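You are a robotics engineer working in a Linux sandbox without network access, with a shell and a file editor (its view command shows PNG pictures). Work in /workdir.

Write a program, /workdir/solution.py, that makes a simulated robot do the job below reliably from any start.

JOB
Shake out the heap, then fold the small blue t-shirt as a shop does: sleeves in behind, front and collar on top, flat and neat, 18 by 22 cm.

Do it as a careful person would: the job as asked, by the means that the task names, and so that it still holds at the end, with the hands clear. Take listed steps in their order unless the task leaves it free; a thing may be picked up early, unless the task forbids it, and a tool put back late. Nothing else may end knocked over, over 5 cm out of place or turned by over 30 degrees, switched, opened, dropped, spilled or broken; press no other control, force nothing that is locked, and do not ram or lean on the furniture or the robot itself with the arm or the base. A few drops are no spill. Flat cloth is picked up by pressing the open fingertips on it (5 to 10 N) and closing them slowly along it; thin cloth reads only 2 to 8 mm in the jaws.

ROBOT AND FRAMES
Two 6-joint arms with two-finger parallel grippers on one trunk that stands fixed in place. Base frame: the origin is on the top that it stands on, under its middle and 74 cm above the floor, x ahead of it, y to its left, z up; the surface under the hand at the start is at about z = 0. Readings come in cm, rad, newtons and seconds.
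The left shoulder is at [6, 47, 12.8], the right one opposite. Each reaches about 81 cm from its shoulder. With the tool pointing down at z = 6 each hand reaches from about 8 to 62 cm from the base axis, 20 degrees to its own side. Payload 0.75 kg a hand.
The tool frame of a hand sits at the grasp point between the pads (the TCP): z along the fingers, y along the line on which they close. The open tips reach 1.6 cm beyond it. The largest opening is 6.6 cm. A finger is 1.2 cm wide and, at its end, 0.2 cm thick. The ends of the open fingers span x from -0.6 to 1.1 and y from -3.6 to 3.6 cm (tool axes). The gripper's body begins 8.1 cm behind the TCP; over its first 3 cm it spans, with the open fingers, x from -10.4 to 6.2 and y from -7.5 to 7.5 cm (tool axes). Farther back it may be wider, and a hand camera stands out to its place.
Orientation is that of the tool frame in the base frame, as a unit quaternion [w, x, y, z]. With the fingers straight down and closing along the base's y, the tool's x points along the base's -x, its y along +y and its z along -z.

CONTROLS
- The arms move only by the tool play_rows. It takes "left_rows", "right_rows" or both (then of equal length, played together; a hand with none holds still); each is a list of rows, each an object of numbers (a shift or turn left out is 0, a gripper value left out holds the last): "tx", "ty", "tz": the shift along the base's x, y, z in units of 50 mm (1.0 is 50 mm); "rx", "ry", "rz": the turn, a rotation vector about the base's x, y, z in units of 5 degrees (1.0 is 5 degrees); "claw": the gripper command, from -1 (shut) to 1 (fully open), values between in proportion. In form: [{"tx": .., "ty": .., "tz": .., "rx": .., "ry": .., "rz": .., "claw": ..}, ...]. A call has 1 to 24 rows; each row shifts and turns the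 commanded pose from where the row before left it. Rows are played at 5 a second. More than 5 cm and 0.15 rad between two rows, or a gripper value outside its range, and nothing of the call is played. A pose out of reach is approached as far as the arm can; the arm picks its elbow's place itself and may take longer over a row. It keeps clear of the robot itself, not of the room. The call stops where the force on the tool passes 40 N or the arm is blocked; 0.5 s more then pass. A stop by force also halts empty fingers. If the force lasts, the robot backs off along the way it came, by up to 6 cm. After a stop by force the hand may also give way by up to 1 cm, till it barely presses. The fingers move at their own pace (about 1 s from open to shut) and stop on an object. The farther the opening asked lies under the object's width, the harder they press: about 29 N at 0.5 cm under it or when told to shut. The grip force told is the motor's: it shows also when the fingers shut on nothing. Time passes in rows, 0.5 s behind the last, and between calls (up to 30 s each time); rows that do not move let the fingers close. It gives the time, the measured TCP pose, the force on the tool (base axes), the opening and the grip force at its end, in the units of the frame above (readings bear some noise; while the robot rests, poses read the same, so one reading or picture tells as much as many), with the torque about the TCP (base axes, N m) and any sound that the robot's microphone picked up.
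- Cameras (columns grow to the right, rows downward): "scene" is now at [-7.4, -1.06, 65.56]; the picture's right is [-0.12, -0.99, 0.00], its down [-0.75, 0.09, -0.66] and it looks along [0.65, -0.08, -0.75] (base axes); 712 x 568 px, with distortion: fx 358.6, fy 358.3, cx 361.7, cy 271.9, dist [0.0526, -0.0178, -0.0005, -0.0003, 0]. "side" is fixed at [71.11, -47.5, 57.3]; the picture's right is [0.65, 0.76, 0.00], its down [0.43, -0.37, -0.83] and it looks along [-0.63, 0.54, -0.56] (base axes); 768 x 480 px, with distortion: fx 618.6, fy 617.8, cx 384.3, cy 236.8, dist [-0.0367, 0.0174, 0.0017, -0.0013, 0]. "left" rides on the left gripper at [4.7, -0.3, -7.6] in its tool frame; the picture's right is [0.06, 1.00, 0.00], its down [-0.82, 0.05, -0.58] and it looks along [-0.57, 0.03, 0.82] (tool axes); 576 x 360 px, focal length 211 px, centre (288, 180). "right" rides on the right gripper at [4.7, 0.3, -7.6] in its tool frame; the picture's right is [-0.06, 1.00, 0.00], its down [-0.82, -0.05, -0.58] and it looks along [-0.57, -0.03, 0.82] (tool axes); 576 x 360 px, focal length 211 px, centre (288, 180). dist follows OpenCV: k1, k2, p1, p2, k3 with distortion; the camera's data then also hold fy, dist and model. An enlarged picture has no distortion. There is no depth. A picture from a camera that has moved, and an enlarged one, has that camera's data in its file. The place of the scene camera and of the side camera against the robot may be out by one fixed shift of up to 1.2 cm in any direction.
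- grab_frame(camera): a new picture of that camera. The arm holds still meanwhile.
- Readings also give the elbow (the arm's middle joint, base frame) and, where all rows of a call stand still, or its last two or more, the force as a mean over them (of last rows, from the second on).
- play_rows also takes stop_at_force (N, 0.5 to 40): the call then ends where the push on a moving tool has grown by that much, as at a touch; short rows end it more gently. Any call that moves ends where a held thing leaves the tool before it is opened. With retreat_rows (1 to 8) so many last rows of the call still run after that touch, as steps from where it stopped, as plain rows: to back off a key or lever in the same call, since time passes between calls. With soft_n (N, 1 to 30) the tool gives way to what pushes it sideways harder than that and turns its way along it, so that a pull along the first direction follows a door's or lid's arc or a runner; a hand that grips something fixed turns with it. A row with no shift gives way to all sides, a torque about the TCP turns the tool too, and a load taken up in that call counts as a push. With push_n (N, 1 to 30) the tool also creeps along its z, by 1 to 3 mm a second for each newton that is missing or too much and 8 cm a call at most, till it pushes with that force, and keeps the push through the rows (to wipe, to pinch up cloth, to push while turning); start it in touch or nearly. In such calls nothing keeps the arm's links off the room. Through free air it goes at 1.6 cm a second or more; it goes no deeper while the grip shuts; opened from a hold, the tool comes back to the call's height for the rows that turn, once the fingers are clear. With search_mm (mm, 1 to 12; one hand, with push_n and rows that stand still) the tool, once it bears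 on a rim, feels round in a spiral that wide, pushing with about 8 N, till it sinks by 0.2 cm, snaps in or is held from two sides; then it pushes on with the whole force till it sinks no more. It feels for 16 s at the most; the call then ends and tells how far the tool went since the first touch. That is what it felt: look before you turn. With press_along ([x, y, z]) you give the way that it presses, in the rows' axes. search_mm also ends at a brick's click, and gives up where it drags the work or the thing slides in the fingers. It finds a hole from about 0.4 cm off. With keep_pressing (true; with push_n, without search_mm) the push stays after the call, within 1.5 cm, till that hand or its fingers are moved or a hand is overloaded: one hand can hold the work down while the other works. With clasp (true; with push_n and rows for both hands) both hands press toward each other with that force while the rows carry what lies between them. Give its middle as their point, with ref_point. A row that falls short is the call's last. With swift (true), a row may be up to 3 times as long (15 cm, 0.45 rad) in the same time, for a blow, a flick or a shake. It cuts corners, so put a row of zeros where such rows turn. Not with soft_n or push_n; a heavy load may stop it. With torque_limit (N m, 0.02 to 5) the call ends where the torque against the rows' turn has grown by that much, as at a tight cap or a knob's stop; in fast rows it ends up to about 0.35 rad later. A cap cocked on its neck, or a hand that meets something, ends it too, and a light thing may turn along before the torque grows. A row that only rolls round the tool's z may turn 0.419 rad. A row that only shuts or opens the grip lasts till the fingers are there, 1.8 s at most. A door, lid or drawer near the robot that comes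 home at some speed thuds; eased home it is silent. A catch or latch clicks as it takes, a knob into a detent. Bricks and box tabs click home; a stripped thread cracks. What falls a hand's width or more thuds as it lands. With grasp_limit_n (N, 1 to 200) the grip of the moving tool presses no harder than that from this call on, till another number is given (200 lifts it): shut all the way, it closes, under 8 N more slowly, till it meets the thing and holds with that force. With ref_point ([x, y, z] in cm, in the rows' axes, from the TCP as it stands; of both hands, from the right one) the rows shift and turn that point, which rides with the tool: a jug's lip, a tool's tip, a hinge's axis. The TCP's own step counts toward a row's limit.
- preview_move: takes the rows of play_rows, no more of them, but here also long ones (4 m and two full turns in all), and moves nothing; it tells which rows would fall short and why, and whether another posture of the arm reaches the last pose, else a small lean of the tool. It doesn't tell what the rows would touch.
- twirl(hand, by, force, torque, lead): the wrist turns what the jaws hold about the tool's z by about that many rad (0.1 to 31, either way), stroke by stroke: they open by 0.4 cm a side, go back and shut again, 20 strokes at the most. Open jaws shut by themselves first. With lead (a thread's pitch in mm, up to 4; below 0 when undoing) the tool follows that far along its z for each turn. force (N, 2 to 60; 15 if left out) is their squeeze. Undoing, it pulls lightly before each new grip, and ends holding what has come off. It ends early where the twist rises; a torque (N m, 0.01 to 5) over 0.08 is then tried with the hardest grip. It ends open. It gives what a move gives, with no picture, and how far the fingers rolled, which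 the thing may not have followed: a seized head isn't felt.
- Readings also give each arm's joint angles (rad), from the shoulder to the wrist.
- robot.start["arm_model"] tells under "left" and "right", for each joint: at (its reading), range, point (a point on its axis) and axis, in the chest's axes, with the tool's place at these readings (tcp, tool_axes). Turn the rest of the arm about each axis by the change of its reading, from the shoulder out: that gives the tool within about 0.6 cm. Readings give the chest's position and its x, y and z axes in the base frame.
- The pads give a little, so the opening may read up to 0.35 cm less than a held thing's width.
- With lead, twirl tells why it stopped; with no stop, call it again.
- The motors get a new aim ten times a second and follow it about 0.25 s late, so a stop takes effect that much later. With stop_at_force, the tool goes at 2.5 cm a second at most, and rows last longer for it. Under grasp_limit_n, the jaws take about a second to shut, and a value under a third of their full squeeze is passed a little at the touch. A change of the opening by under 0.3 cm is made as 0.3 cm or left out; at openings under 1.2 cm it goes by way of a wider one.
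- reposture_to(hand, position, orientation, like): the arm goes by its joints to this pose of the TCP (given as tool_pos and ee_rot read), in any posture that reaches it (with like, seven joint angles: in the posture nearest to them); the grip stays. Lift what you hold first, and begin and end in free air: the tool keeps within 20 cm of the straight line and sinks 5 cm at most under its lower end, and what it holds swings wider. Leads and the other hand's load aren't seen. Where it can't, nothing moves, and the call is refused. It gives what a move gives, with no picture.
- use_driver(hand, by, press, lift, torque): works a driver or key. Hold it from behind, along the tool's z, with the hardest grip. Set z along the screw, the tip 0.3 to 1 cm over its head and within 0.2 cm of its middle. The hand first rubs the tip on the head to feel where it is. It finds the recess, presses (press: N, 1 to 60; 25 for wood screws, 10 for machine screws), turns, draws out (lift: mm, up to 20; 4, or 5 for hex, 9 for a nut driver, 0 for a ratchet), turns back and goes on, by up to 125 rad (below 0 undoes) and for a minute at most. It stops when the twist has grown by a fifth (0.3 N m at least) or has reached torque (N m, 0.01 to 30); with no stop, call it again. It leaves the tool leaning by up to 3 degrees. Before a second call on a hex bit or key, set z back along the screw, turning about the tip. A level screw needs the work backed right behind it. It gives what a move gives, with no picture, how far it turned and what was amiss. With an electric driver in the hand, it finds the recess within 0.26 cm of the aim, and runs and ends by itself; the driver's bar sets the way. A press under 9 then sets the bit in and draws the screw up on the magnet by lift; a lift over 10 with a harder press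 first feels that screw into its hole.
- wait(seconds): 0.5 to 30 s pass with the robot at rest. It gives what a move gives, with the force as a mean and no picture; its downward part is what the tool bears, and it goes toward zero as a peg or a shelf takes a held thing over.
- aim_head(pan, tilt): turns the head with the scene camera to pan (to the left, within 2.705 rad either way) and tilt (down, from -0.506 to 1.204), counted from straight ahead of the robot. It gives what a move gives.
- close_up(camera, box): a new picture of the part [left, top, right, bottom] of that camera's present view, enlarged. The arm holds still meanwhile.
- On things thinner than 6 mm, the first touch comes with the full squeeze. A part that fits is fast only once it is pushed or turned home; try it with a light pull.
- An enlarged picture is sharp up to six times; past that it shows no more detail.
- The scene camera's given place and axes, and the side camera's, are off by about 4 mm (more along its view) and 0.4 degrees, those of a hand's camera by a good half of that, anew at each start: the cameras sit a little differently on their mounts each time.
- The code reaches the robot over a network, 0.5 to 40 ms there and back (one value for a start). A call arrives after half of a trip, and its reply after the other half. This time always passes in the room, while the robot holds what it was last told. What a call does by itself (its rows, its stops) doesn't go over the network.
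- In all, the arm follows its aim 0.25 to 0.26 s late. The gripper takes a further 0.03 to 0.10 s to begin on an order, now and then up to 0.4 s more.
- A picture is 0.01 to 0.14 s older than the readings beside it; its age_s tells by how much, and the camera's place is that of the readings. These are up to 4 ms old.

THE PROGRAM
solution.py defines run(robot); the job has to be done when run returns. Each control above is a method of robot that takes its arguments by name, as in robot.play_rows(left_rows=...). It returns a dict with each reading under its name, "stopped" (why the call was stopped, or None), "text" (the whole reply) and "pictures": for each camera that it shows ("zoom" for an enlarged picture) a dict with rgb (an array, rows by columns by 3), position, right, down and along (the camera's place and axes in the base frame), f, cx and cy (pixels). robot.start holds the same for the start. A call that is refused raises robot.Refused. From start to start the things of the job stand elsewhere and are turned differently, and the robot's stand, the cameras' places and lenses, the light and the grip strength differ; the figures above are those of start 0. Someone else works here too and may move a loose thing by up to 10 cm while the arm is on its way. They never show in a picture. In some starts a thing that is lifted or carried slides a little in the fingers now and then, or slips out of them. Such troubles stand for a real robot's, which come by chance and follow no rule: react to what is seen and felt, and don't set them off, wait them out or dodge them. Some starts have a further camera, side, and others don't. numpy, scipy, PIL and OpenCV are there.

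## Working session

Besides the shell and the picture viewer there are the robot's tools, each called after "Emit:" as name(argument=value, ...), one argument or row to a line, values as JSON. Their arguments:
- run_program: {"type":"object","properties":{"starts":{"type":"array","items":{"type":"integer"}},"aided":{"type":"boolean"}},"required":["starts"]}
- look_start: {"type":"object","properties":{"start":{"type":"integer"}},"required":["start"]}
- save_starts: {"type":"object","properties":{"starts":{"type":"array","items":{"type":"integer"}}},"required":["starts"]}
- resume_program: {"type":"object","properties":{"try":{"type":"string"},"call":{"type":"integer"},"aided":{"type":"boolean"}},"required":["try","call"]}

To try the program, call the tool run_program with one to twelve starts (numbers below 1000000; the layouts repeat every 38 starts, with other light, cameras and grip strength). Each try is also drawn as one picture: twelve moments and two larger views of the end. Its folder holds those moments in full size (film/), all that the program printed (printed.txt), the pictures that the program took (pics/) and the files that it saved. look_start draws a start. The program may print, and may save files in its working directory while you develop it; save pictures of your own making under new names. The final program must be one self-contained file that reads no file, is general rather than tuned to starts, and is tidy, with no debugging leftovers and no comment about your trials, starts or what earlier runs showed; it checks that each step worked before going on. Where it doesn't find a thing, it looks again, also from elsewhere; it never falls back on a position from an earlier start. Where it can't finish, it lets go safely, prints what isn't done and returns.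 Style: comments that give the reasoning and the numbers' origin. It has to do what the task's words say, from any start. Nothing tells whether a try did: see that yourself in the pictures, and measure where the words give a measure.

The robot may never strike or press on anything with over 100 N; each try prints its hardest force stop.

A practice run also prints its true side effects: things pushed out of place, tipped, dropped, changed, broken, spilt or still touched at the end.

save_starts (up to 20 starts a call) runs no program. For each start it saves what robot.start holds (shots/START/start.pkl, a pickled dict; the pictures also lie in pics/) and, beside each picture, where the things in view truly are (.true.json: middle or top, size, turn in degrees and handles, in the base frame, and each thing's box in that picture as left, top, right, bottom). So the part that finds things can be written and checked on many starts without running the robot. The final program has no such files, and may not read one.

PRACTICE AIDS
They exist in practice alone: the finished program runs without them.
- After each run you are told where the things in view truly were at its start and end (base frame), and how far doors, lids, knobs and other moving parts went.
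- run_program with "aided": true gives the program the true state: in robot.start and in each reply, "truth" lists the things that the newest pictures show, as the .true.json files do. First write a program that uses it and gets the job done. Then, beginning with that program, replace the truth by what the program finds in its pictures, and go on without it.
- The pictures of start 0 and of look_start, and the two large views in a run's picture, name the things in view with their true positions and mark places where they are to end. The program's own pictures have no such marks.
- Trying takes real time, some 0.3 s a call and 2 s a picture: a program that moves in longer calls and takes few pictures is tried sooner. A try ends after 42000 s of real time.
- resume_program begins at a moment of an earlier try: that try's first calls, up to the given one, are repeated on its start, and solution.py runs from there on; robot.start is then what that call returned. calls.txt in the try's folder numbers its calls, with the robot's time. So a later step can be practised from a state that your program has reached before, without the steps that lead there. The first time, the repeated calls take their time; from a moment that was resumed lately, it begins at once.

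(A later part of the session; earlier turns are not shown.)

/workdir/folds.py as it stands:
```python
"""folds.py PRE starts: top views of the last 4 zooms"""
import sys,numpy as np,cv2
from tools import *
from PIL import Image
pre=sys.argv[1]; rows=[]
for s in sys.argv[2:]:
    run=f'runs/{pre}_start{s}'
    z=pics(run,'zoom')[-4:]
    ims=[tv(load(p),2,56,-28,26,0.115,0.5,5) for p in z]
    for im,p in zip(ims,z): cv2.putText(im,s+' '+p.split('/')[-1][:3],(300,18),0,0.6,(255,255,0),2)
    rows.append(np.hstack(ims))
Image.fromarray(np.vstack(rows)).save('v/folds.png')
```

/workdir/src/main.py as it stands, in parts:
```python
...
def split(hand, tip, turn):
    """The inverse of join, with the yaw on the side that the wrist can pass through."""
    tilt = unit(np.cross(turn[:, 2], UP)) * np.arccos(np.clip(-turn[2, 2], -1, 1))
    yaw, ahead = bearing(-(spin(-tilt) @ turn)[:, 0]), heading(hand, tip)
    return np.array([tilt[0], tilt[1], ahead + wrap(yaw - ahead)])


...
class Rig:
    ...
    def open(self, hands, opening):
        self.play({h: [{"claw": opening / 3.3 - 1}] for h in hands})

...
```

View /workdir/v/folds.png

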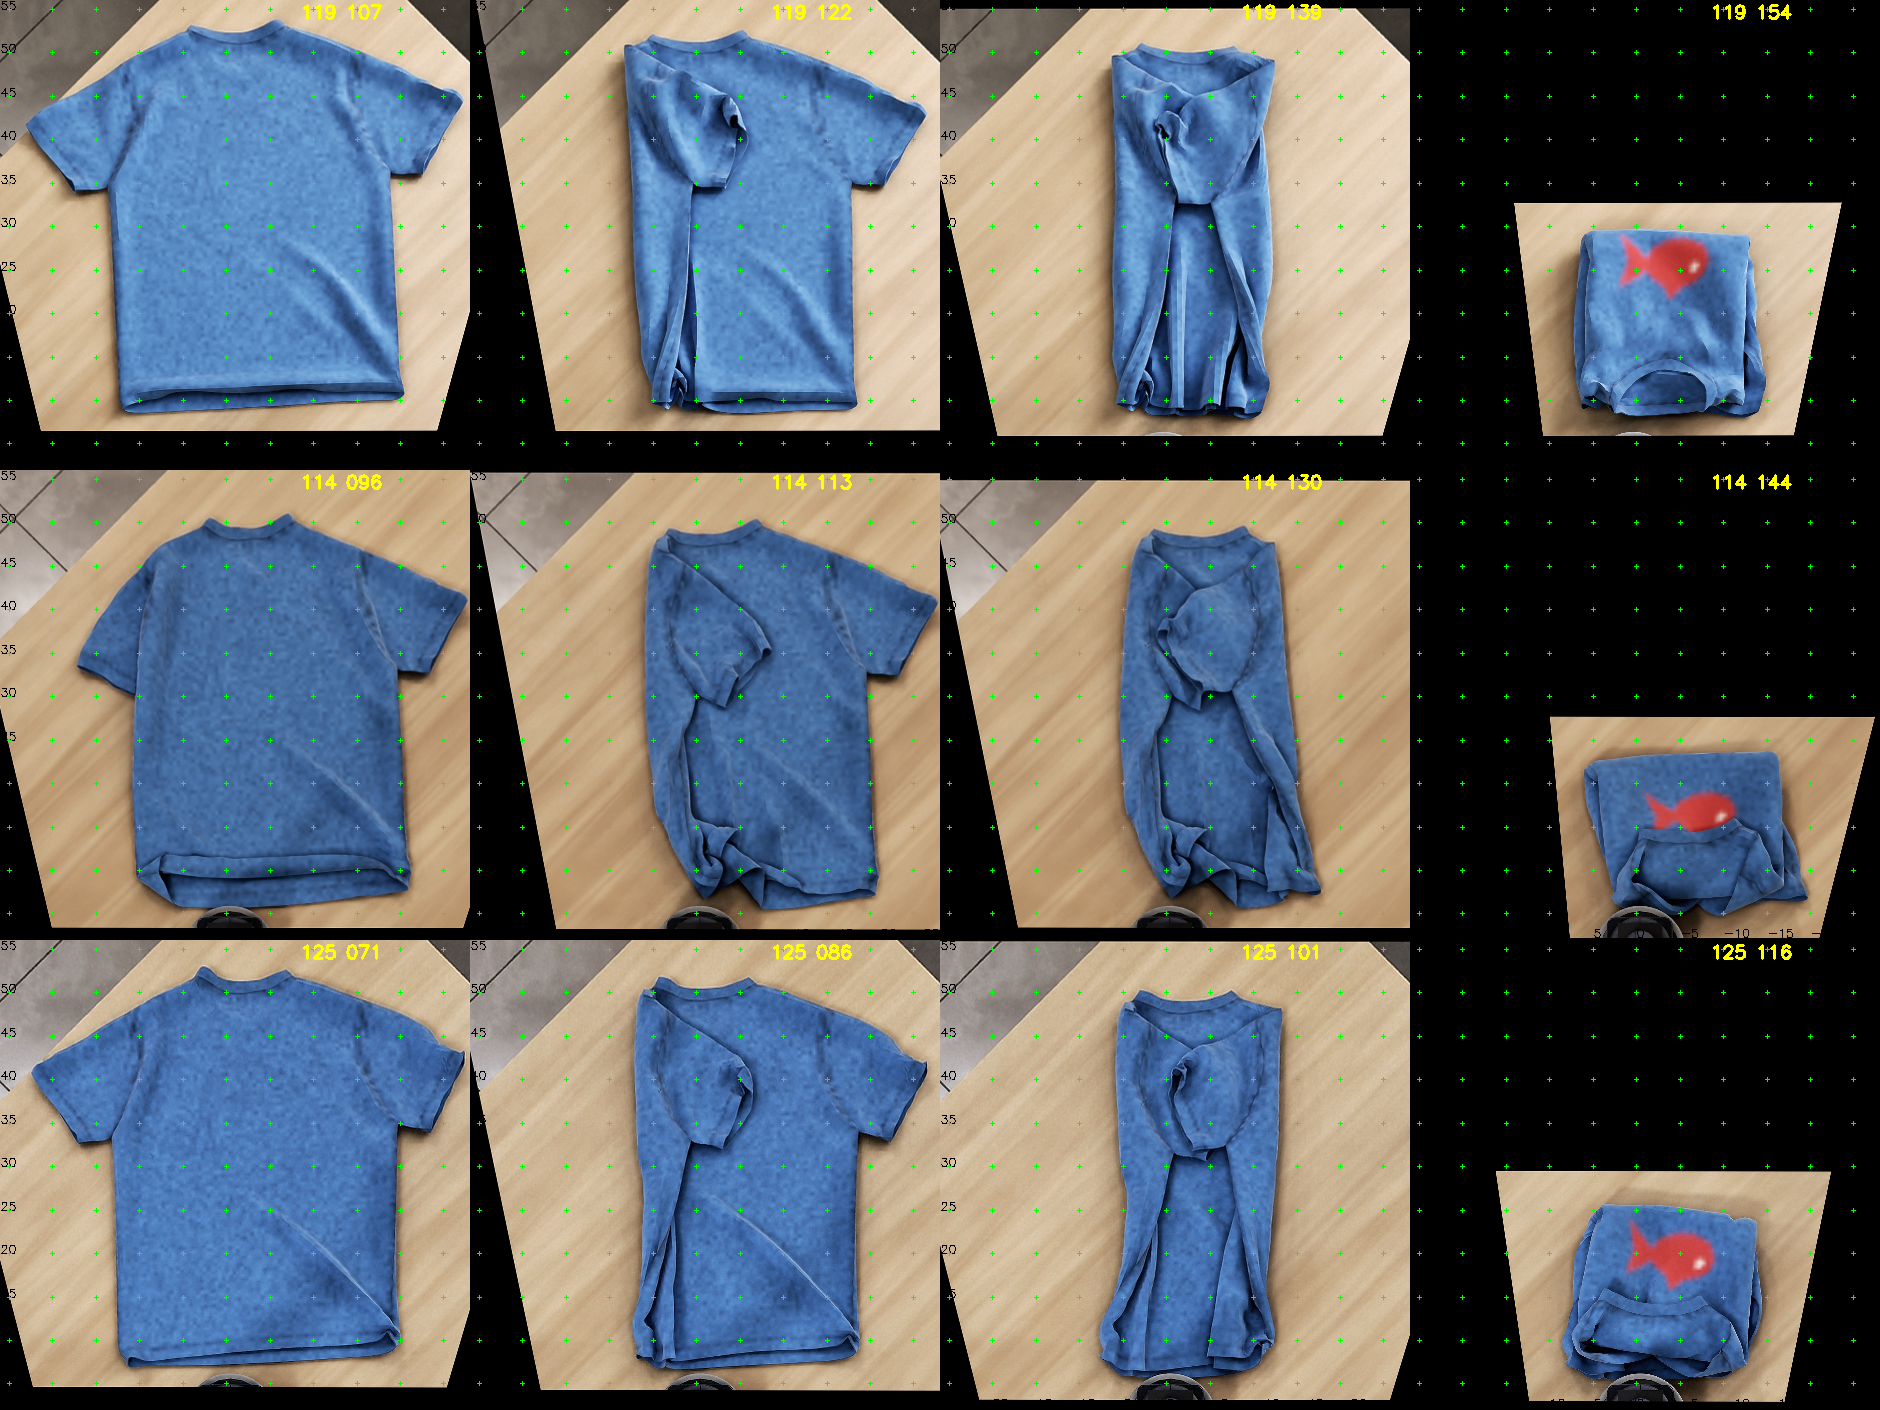

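```bash
cd /workdir && for s in 119 114 125; do grep 'pic scene' runs/010_start$s/log.txt | tail -1 | cut -c1-900; done; sed -n '/== fold/,$p' runs/010_start119/log.txt | grep -v 'pic scene' | cut -c1-200; ls runs/010_start119/film
```

```text
  [141] pic scene [{'name': 'small blue t-shirt', 'centre': [18.1, -3.7, 1.3], 'corners': [[8.3, 5.7, 1.1], [8.0, -14.2, 1.0], [27.2, -13.0, 2.0], [27.2, 5.8, 1.6]], 'top_z': 4.2, 'own_corners': [[8.0, -14.2, 1.0], [8.1, 4.0, 1.9], [15.8, -6.5, 1.0], [15.3, 0.4, 0.5]], 'lies_open': 0.29, 'neck': [7.6, -2.9, 1.3]}]
  [134] pic scene [{'name': 'small blue t-shirt', 'centre': [13.0, -6.1, 1.7], 'corners': [[5.4, 1.8, 1.4], [6.5, -19.3, 0.2], [22.5, -14.9, 2.6], [21.2, 6.3, 1.2]], 'top_z': 5.9, 'own_corners': [[6.8, -19.0, 1.0], [8.3, -0.9, 0.6], [9.4, -8.9, 1.7], [8.6, -4.7, 0.8]], 'lies_open': 0.27, 'neck': [13.5, -5.4, 2.7]}]
  [106] pic scene [{'name': 'small blue t-shirt', 'centre': [14.0, -2.7, 1.5], 'corners': [[6.3, 8.0, 1.8], [6.3, -11.4, 3.3], [22.0, -12.7, 2.3], [22.9, 5.6, 1.8]], 'top_z': 5.2, 'own_corners': [[7.0, -10.9, 0.4], [6.4, 8.0, 0.2], [10.8, -5.7, 1.9], [9.4, -1.5, 0.9]], 'lies_open': 0.26, 'neck': [12.9, -1.2, 2.9]}]
== fold
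pinch {'right': [10.5, 10.8], 'left': [40.1, 20.6]} cost 0.21
  turns {'right': [0.0, -0.0, 17.0], 'left': [0.0, -0.0, 2.0]}
  to [10.54, 10.77, 4.0] [40.06, 20.58, 4.0]
  [99] t=125.6 rows=10 stop=None R [10.8, 10.7, 3.8] F[-1.5, -8.2, -1.7] w4.15 g0.0 L [40.6, 20.6, 4.7] F[0.2, -0.5, 2.3] w4.22 g0.1
     | stops so far: 1, the hardest at 52 N
  [101] pic right 
realign right [10.54, 10.77, 0.0] [-0.2, -1.0, 0.0] 0.93
  [102] pic left 
realign left [40.06, 20.58, 0.0] [-1.0, -1.0, 0.0] 0.92
  to [10.34, 9.77, 0.7] [39.06, 19.58, 0.7]
  [103] t=126.9 rows=3 stop=None R [10.3, 9.7, 0.3] F[1.4, 6.6, 8.3] w4.2 g1.1 L [39.0, 19.6, 0.7] F[1.3, -0.6, 1.4] w4.22 g0.2
     | stops so far: 1, the hardest at 52 N
  [104] pic right 
  [105] pic left 
  [106] t=129.5 rows=5 stop=None R [10.4, 10.0, 0.2] F[-0.3, 3.9, 12.5] w0.33 g28.3 L [38.8, 19.2, 0.3] F[-0.9, -0.6, 6.9] w0.25 g28.1
     | stops so far: 1, the hardest at 52 N
  to [39.79, -4.3, 2.6] [10.65, 3.57, 1.8]
  [107] t=132.4 rows=12 stop=None L [40.1, -3.9, 2.5] F[0.1, -1.6, 1.8] w0.25 g27.4 R [10.5, 3.4, 0.5] F[0.2, 7.2, 3.7] w0.33 g27.8
     | stops so far: 1, the hardest at 52 N
fold [9.28, 0.02] other [-14.17, -0.02] goal 25.0 spare -1.5 -0.26
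  [109] t=134.5 rows=1 stop=None L [40.1, -3.9, 2.4] F[0.1, -0.2, 2.5] w3.05 g0.0 R [10.5, 3.4, 0.5] F[-0.1, 0.2, 1.2] w3.0 g0.1
     | stops so far: 1, the hardest at 52 N
  to [27.0, 35.0, 19.0] [27.0, -35.0, 19.0]
  [110] t=137.1 rows=10 stop=None L [27.0, 34.4, 18.5] F[3.6, -1.4, 1.3] w3.05 g0.0 R [27.5, -34.5, 20.1] F[3.6, 0.8, 0.3] w3.02 g0.0
     | stops so far: 1, the hardest at 52 N
look area 1097.4 fish 0.0
side done: width 24.43 goal 25.0 length 43.36 lines [12.03, 0.01] [-10.36, -0.2]
pinch {'left': [11.3, -17.2], 'right': [42.5, -24.6]} cost 0.71
  turns {'left': [-16.0, -18.0, -42.0], 'right': [0.0, -0.0, 3.0]}
  to [11.25, -17.22, 4.0] [42.53, -24.62, 4.0]
  [113] t=140.0 rows=10 stop=None L [10.8, -16.2, 3.8] F[0.2, 9.1, -0.2] w4.25 g0.0 R [42.2, -25.0, 4.4] F[-0.5, 0.2, 1.1] w4.22 g0.1
     | stops so far: 1, the hardest at 52 N
  [115] pic left 
realign left [11.25, -17.22, 0.0] [-1.2, -1.6, 0.0] 0.92
  [116] pic right 
realign right [42.53, -24.62, 0.0] [-0.8, -1.2, 0.0] 0.93
  to [10.05, -18.82, 0.7] [41.73, -25.82, 0.7]
  [117] t=141.4 rows=4 stop=None L [10.3, -19.0, 1.2] F[0.5, 9.8, 2.7] w4.25 g0.1 R [41.7, -25.7, 0.6] F[-0.6, 0.1, 1.3] w4.22 g0.1
     | stops so far: 1, the hardest at 52 N
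  [118] pic left 
  [119] pic right 
  [120] t=147.8 rows=5 stop=None L [10.5, -19.4, 1.1] F[1.0, 2.7, 7.8] w0.2 g27.6 R [41.6, -25.6, 0.1] F[-0.3, 1.8, 7.3] w0.35 g7.8
     | stops so far: 1, the hardest at 52 N
  to [10.14, -13.35, 1.8] [40.33, -1.52, 2.6]
  [121] t=151.0 rows=12 stop=None L [9.7, -13.2, 0.8] F[0.2, 3.5, 3.0] w0.2 g28.0 R [40.2, -1.9, 1.9] F[-4.3, -5.8, -0.1] w0.33 g7.4
     | stops so far: 1, the hardest at 52 N
fold [-6.87, 0.02] other [11.68, -0.04] goal 18.0 spare 0.52 -1.18
  to [9.65, -12.3, 1.8] [40.25, -1.95, 2.6]
  [123] t=151.8 rows=1 stop=None L [9.7, -12.1, 0.8] F[-0.3, -8.6, 3.0] w0.2 g28.2 R [40.3, -1.9, 2.2] F[-3.7, -6.5, -1.5] w0.33 g7.0
     | stops so far: 1, the hardest at 52 N
fold [-6.42, 0.01] other [11.77, -0.04] goal 18.0 spare 0.17 -1.22
  [125] t=153.0 rows=1 stop=None L [9.6, -12.0, 0.8] F[-0.1, -7.8, 2.5] w2.98 g0.1 R [40.2, -1.8, 2.3] F[-0.9, -1.6, 0.0] w3.02 g0.1
     | stops so far: 1, the hardest at 52 N
  to [27.0, 35.0, 19.0] [27.0, -35.0, 19.0]
  [126] t=155.8 rows=11 stop=None L [26.9, 34.1, 20.5] F[3.3, -2.1, 1.8] w3.0 g0.1 R [27.3, -34.1, 19.6] F[3.0, 2.0, 1.2] w3.02 g0.0
     | stops so far: 1, the hardest at 52 N
look area 713.56 fish 0.0
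side done: width 17.37 goal 18.0 length 41.8 lines [8.61, -0.0] [-8.72, 0.0]
pinch {'left': [47.3, 4.7], 'right': [46.9, -10.7]} cost 0.45
  turns {'left': [-24.0, 0.0, -90.0], 'right': [12.0, -3.0, 75.0]}
  to [47.3, 4.7, 4.0] [46.9, -10.7, 4.0]
  [129] t=158.2 rows=7 stop=None L [47.4, 5.1, 3.9] F[1.5, -0.9, 0.7] w4.8 g0.0 R [46.8, -11.6, 4.3] F[0.2, -0.2, 0.7] w4.83 g0.0
     | stops so far: 1, the hardest at 52 N
  [131] pic left 
realign left [47.3, 4.7, 0.0] [-0.6, -0.6, 0.0] 0.9
  [132] pic right 
realign right [46.9, -10.7, 0.0] [-0.8, -0.4, 0.0] 0.82
  to [46.7, 4.1, 0.7] [46.1, -11.1, 0.7]
  [133] t=159.5 rows=3 stop=None L [46.9, 4.3, 0.9] F[1.0, -0.6, 3.0] w4.8 g0.5 R [46.1, -11.0, 0.9] F[0.5, -0.4, 1.9] w4.83 g0.1
     | stops so far: 1, the hardest at 52 N
  [134] pic left 
  [135] pic right 
  [136] t=165.9 rows=5 stop=None L [46.8, 3.9, 0.8] F[0.3, -0.9, 7.6] w0.42 g17.6 R [46.0, -10.8, 0.3] F[0.4, 0.1, 6.9] w0.42 g8.7
     | stops so far: 1, the hardest at 52 N
  to [11.6, 4.24, 2.7] [11.59, -11.05, 2.7]
  [137] t=169.0 rows=13 stop=None L [11.8, 4.7, 2.7] F[0.2, -0.7, 2.5] w0.38 g27.9 R [11.8, -11.0, 2.7] F[-0.7, 1.3, 1.2] w0.4 g7.9
     | stops so far: 1, the hardest at 52 N
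  [139] t=170.2 rows=1 stop=None L [11.7, 4.8, 2.4] F[0.9, -0.9, 2.8] w2.98 g0.0 R [11.7, -11.0, 2.6] F[-1.2, -0.4, 1.0] w3.0 g0.1
     | stops so far: 1, the hardest at 52 N
  to [27.0, 35.0, 19.0] [27.0, -35.0, 19.0]
  [140] t=172.3 rows=8 stop=None L [26.6, 34.5, 18.7] F[-1.4, 1.6, -2.6] w2.98 g0.1 R [26.2, -35.1, 18.3] F[-1.3, -1.7, -2.5] w3.0 g0.0
     | stops so far: 1, the hardest at 52 N
look area 413.68 fish 0.0
RESULT 20.61 20.4 fill 0.96 fish 0.0
00_0s.png
01_11s.png
02_28s.png
03_45s.png
04_54s.png
05_69s.png
06_95s.png
07_114s.png
08_126s.png
09_140s.png
10_158s.png
11_173s.png
```

View /workdir/runs/010_start119/film.png

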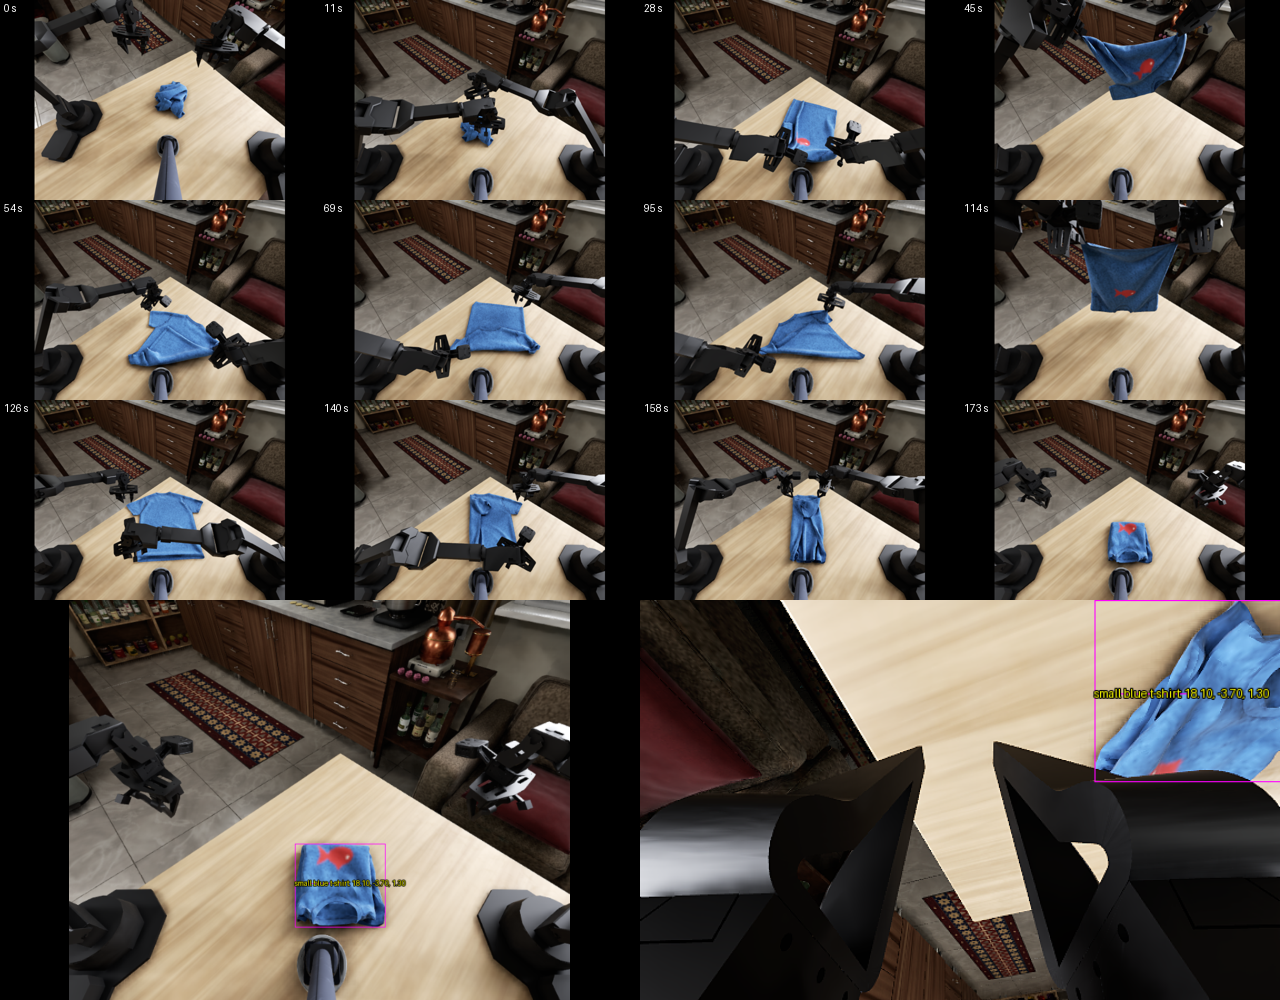

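```bash
cd /workdir && cat > grid.py <<'E'
"""grid.py out cols scale file[:l,t,r,b]... : simple montage"""
import sys,numpy as np,cv2
from PIL import Image
out,cols,W=sys.argv[1],int(sys.argv[2]),int(sys.argv[3]); ims=[]
for a in sys.argv[4:]:
    f,_,box=a.partition(':'); im=Image.open(f).convert('RGB')
    if box: im=im.crop(tuple(int(v) for v in box.split(',')))
    im=np.array(im.resize((W,int(W*im.size[1]/im.size[0])),Image.BICUBIC))
    cv2.putText(im,f.split('/')[1][-6:]+' '+f.split('/')[-1][:-4],(5,16),0,0.55,(255,255,0),2); ims.append(im)
H=max(i.shape[0] for i in ims); ims=[np.vstack([i,np.zeros((H-i.shape[0],W,3),np.uint8)]) for i in ims]
while len(ims)%cols: ims.append(ims[0]*0)
Image.fromarray(np.vstack([np.hstack(ims[i:i+cols]) for i in range(0,len(ims),cols)])).save(out)
E
P=runs/010_start119/pics; ls $P | tail -32 | grep png | tr '\n' ' '; ls $P | grep png | tail -30 | tr '\n' ' '
```

```text
125_left.png 126_right.png 128_left.png 129_right.png 133_scene.png 135_scene.png 138_scene.png 139_zoom.png 141_scene.png 142_left.png 143_right.png 145_left.png 146_right.png 150_scene.png 153_scene.png 154_zoom.png 096_left.png 101_scene.png 103_scene.png 106_scene.png 107_zoom.png 109_scene.png 110_right.png 111_left.png 113_right.png 114_left.png 118_scene.png 121_scene.png 122_zoom.png 124_scene.png 125_left.png 126_right.png 128_left.png 129_right.png 133_scene.png 135_scene.png 138_scene.png 139_zoom.png 141_scene.png 142_left.png 143_right.png 145_left.png 146_right.png 150_scene.png 153_scene.png 154_zoom.png 
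```

```bash
cd /workdir && P=runs/010_start119/pics; python3 grid.py v/g.png 3 600 $P/110_right.png $P/113_right.png $P/118_scene.png:250,200,550,480 $P/125_left.png $P/128_left.png $P/133_scene.png:250,200,550,480 $P/145_left.png $P/146_right.png $P/150_scene.png:250,200,550,480
```

```text
(no output)
```

View /workdir/v/g.png

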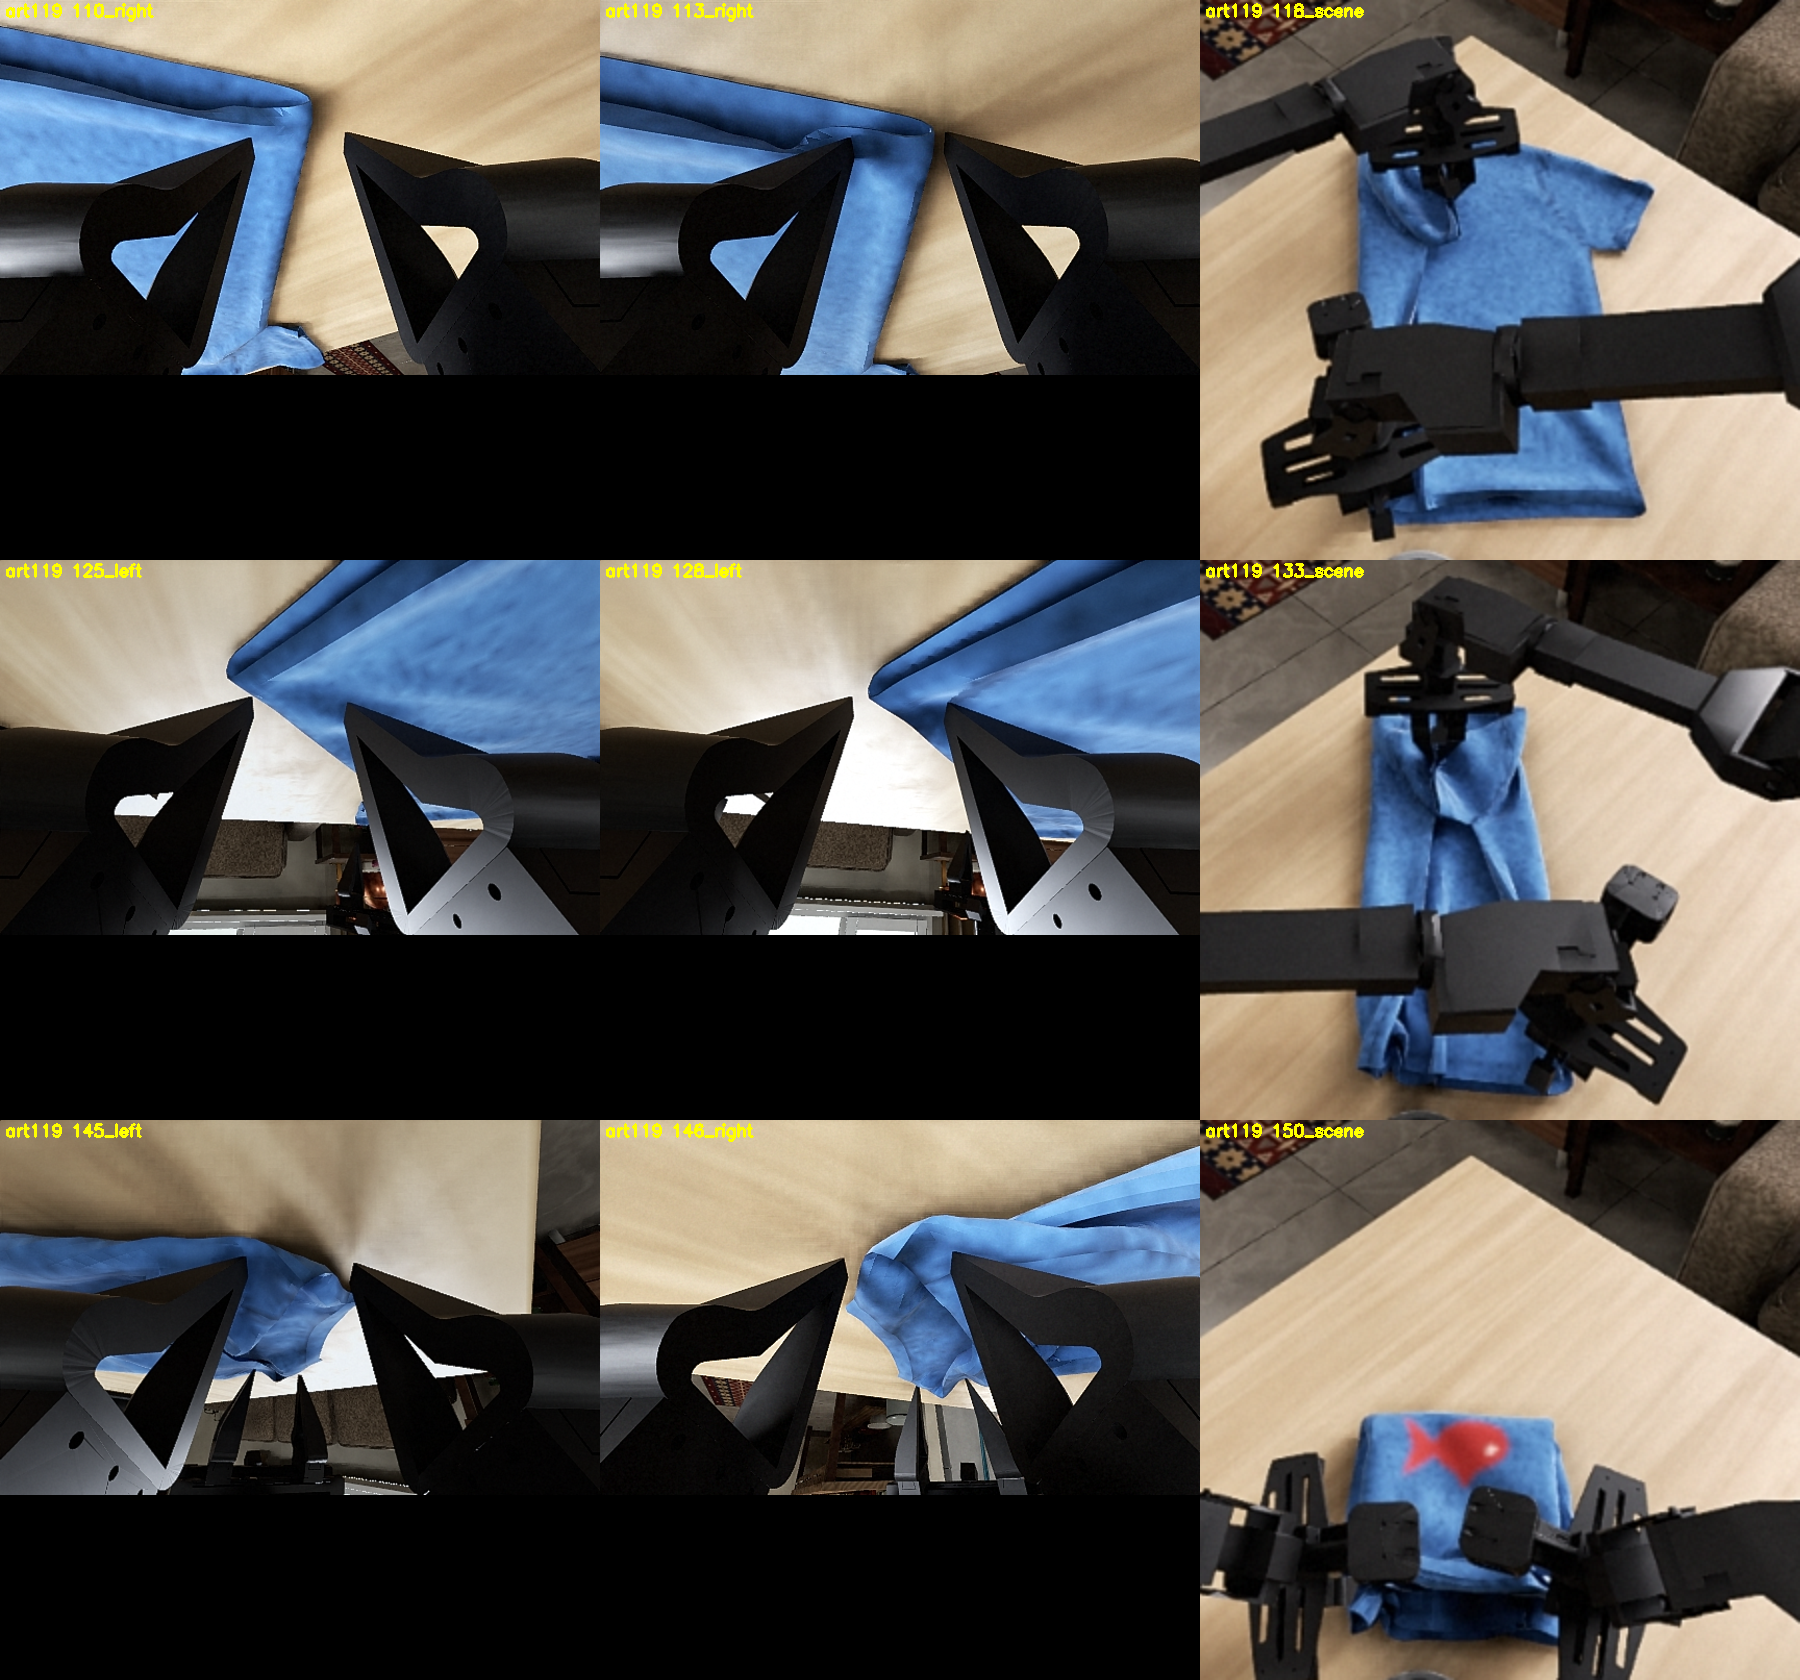

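```bash
cd /workdir && python3 folds.py 010 115 128 129 141; for s in 115 128 129 141; do head -1 runs/010_start$s/log.txt; grep 'pic scene' runs/010_start$s/log.txt | tail -1 | grep -o "'top_z': [0-9.]*"; done; grep -c 'EMPTY' runs/010*/log.txt | tr '\n' ' '; grep -c 'SLIP' runs/010*/log.txt | tr '\n' ' '
```

```text
V {'lean': 0.6, 'arc': 0.7, 'hem': (1.1, 0.5, 1.57), 'over': 0.55, 'diag': 0.8, 'endlean': 0.2, 'tmax': 115, 'rounds': 6}
'top_z': 5.8
V {'lean': 0.25, 'arc': 0.7, 'hem': (0.5, 0.5, 0.78), 'over': 0.85, 'diag': 0.0, 'endlean': 0.2, 'tmax': 115, 'rounds': 6}
'top_z': 4.5
V {'lean': 0.25, 'arc': 0.7, 'hem': (1.1, 0.5, 1.57), 'over': 0.85, 'diag': 0.0, 'endlean': 0.7, 'tmax': 115, 'rounds': 6}
'top_z': 4.5
V {'lean': 0.6, 'arc': 0.4, 'hem': (1.1, 0.5, 1.57), 'over': 0.85, 'diag': 0.8, 'endlean': 0.2, 'tmax': 115, 'rounds': 6}
'top_z': 6.7
runs/010_start114/log.txt:0 runs/010_start115/log.txt:0 runs/010_start119/log.txt:0 runs/010_start120/log.txt:0 runs/010_start121/log.txt:0 runs/010_start122/log.txt:0 runs/010_start123/log.txt:3 runs/010_start125/log.txt:0 runs/010_start127/log.txt:0 runs/010_start128/log.txt:0 runs/010_start129/log.txt:0 runs/010_start141/log.txt:0 runs/010_start114/log.txt:0 runs/010_start115/log.txt:0 runs/010_start119/log.txt:0 runs/010_start120/log.txt:0 runs/010_start121/log.txt:0 runs/010_start122/log.txt:0 runs/010_start123/log.txt:0 runs/010_start125/log.txt:0 runs/010_start127/log.txt:0 runs/010_start128/log.txt:0 runs/010_start129/log.txt:0 runs/010_start141/log.txt:0 
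```

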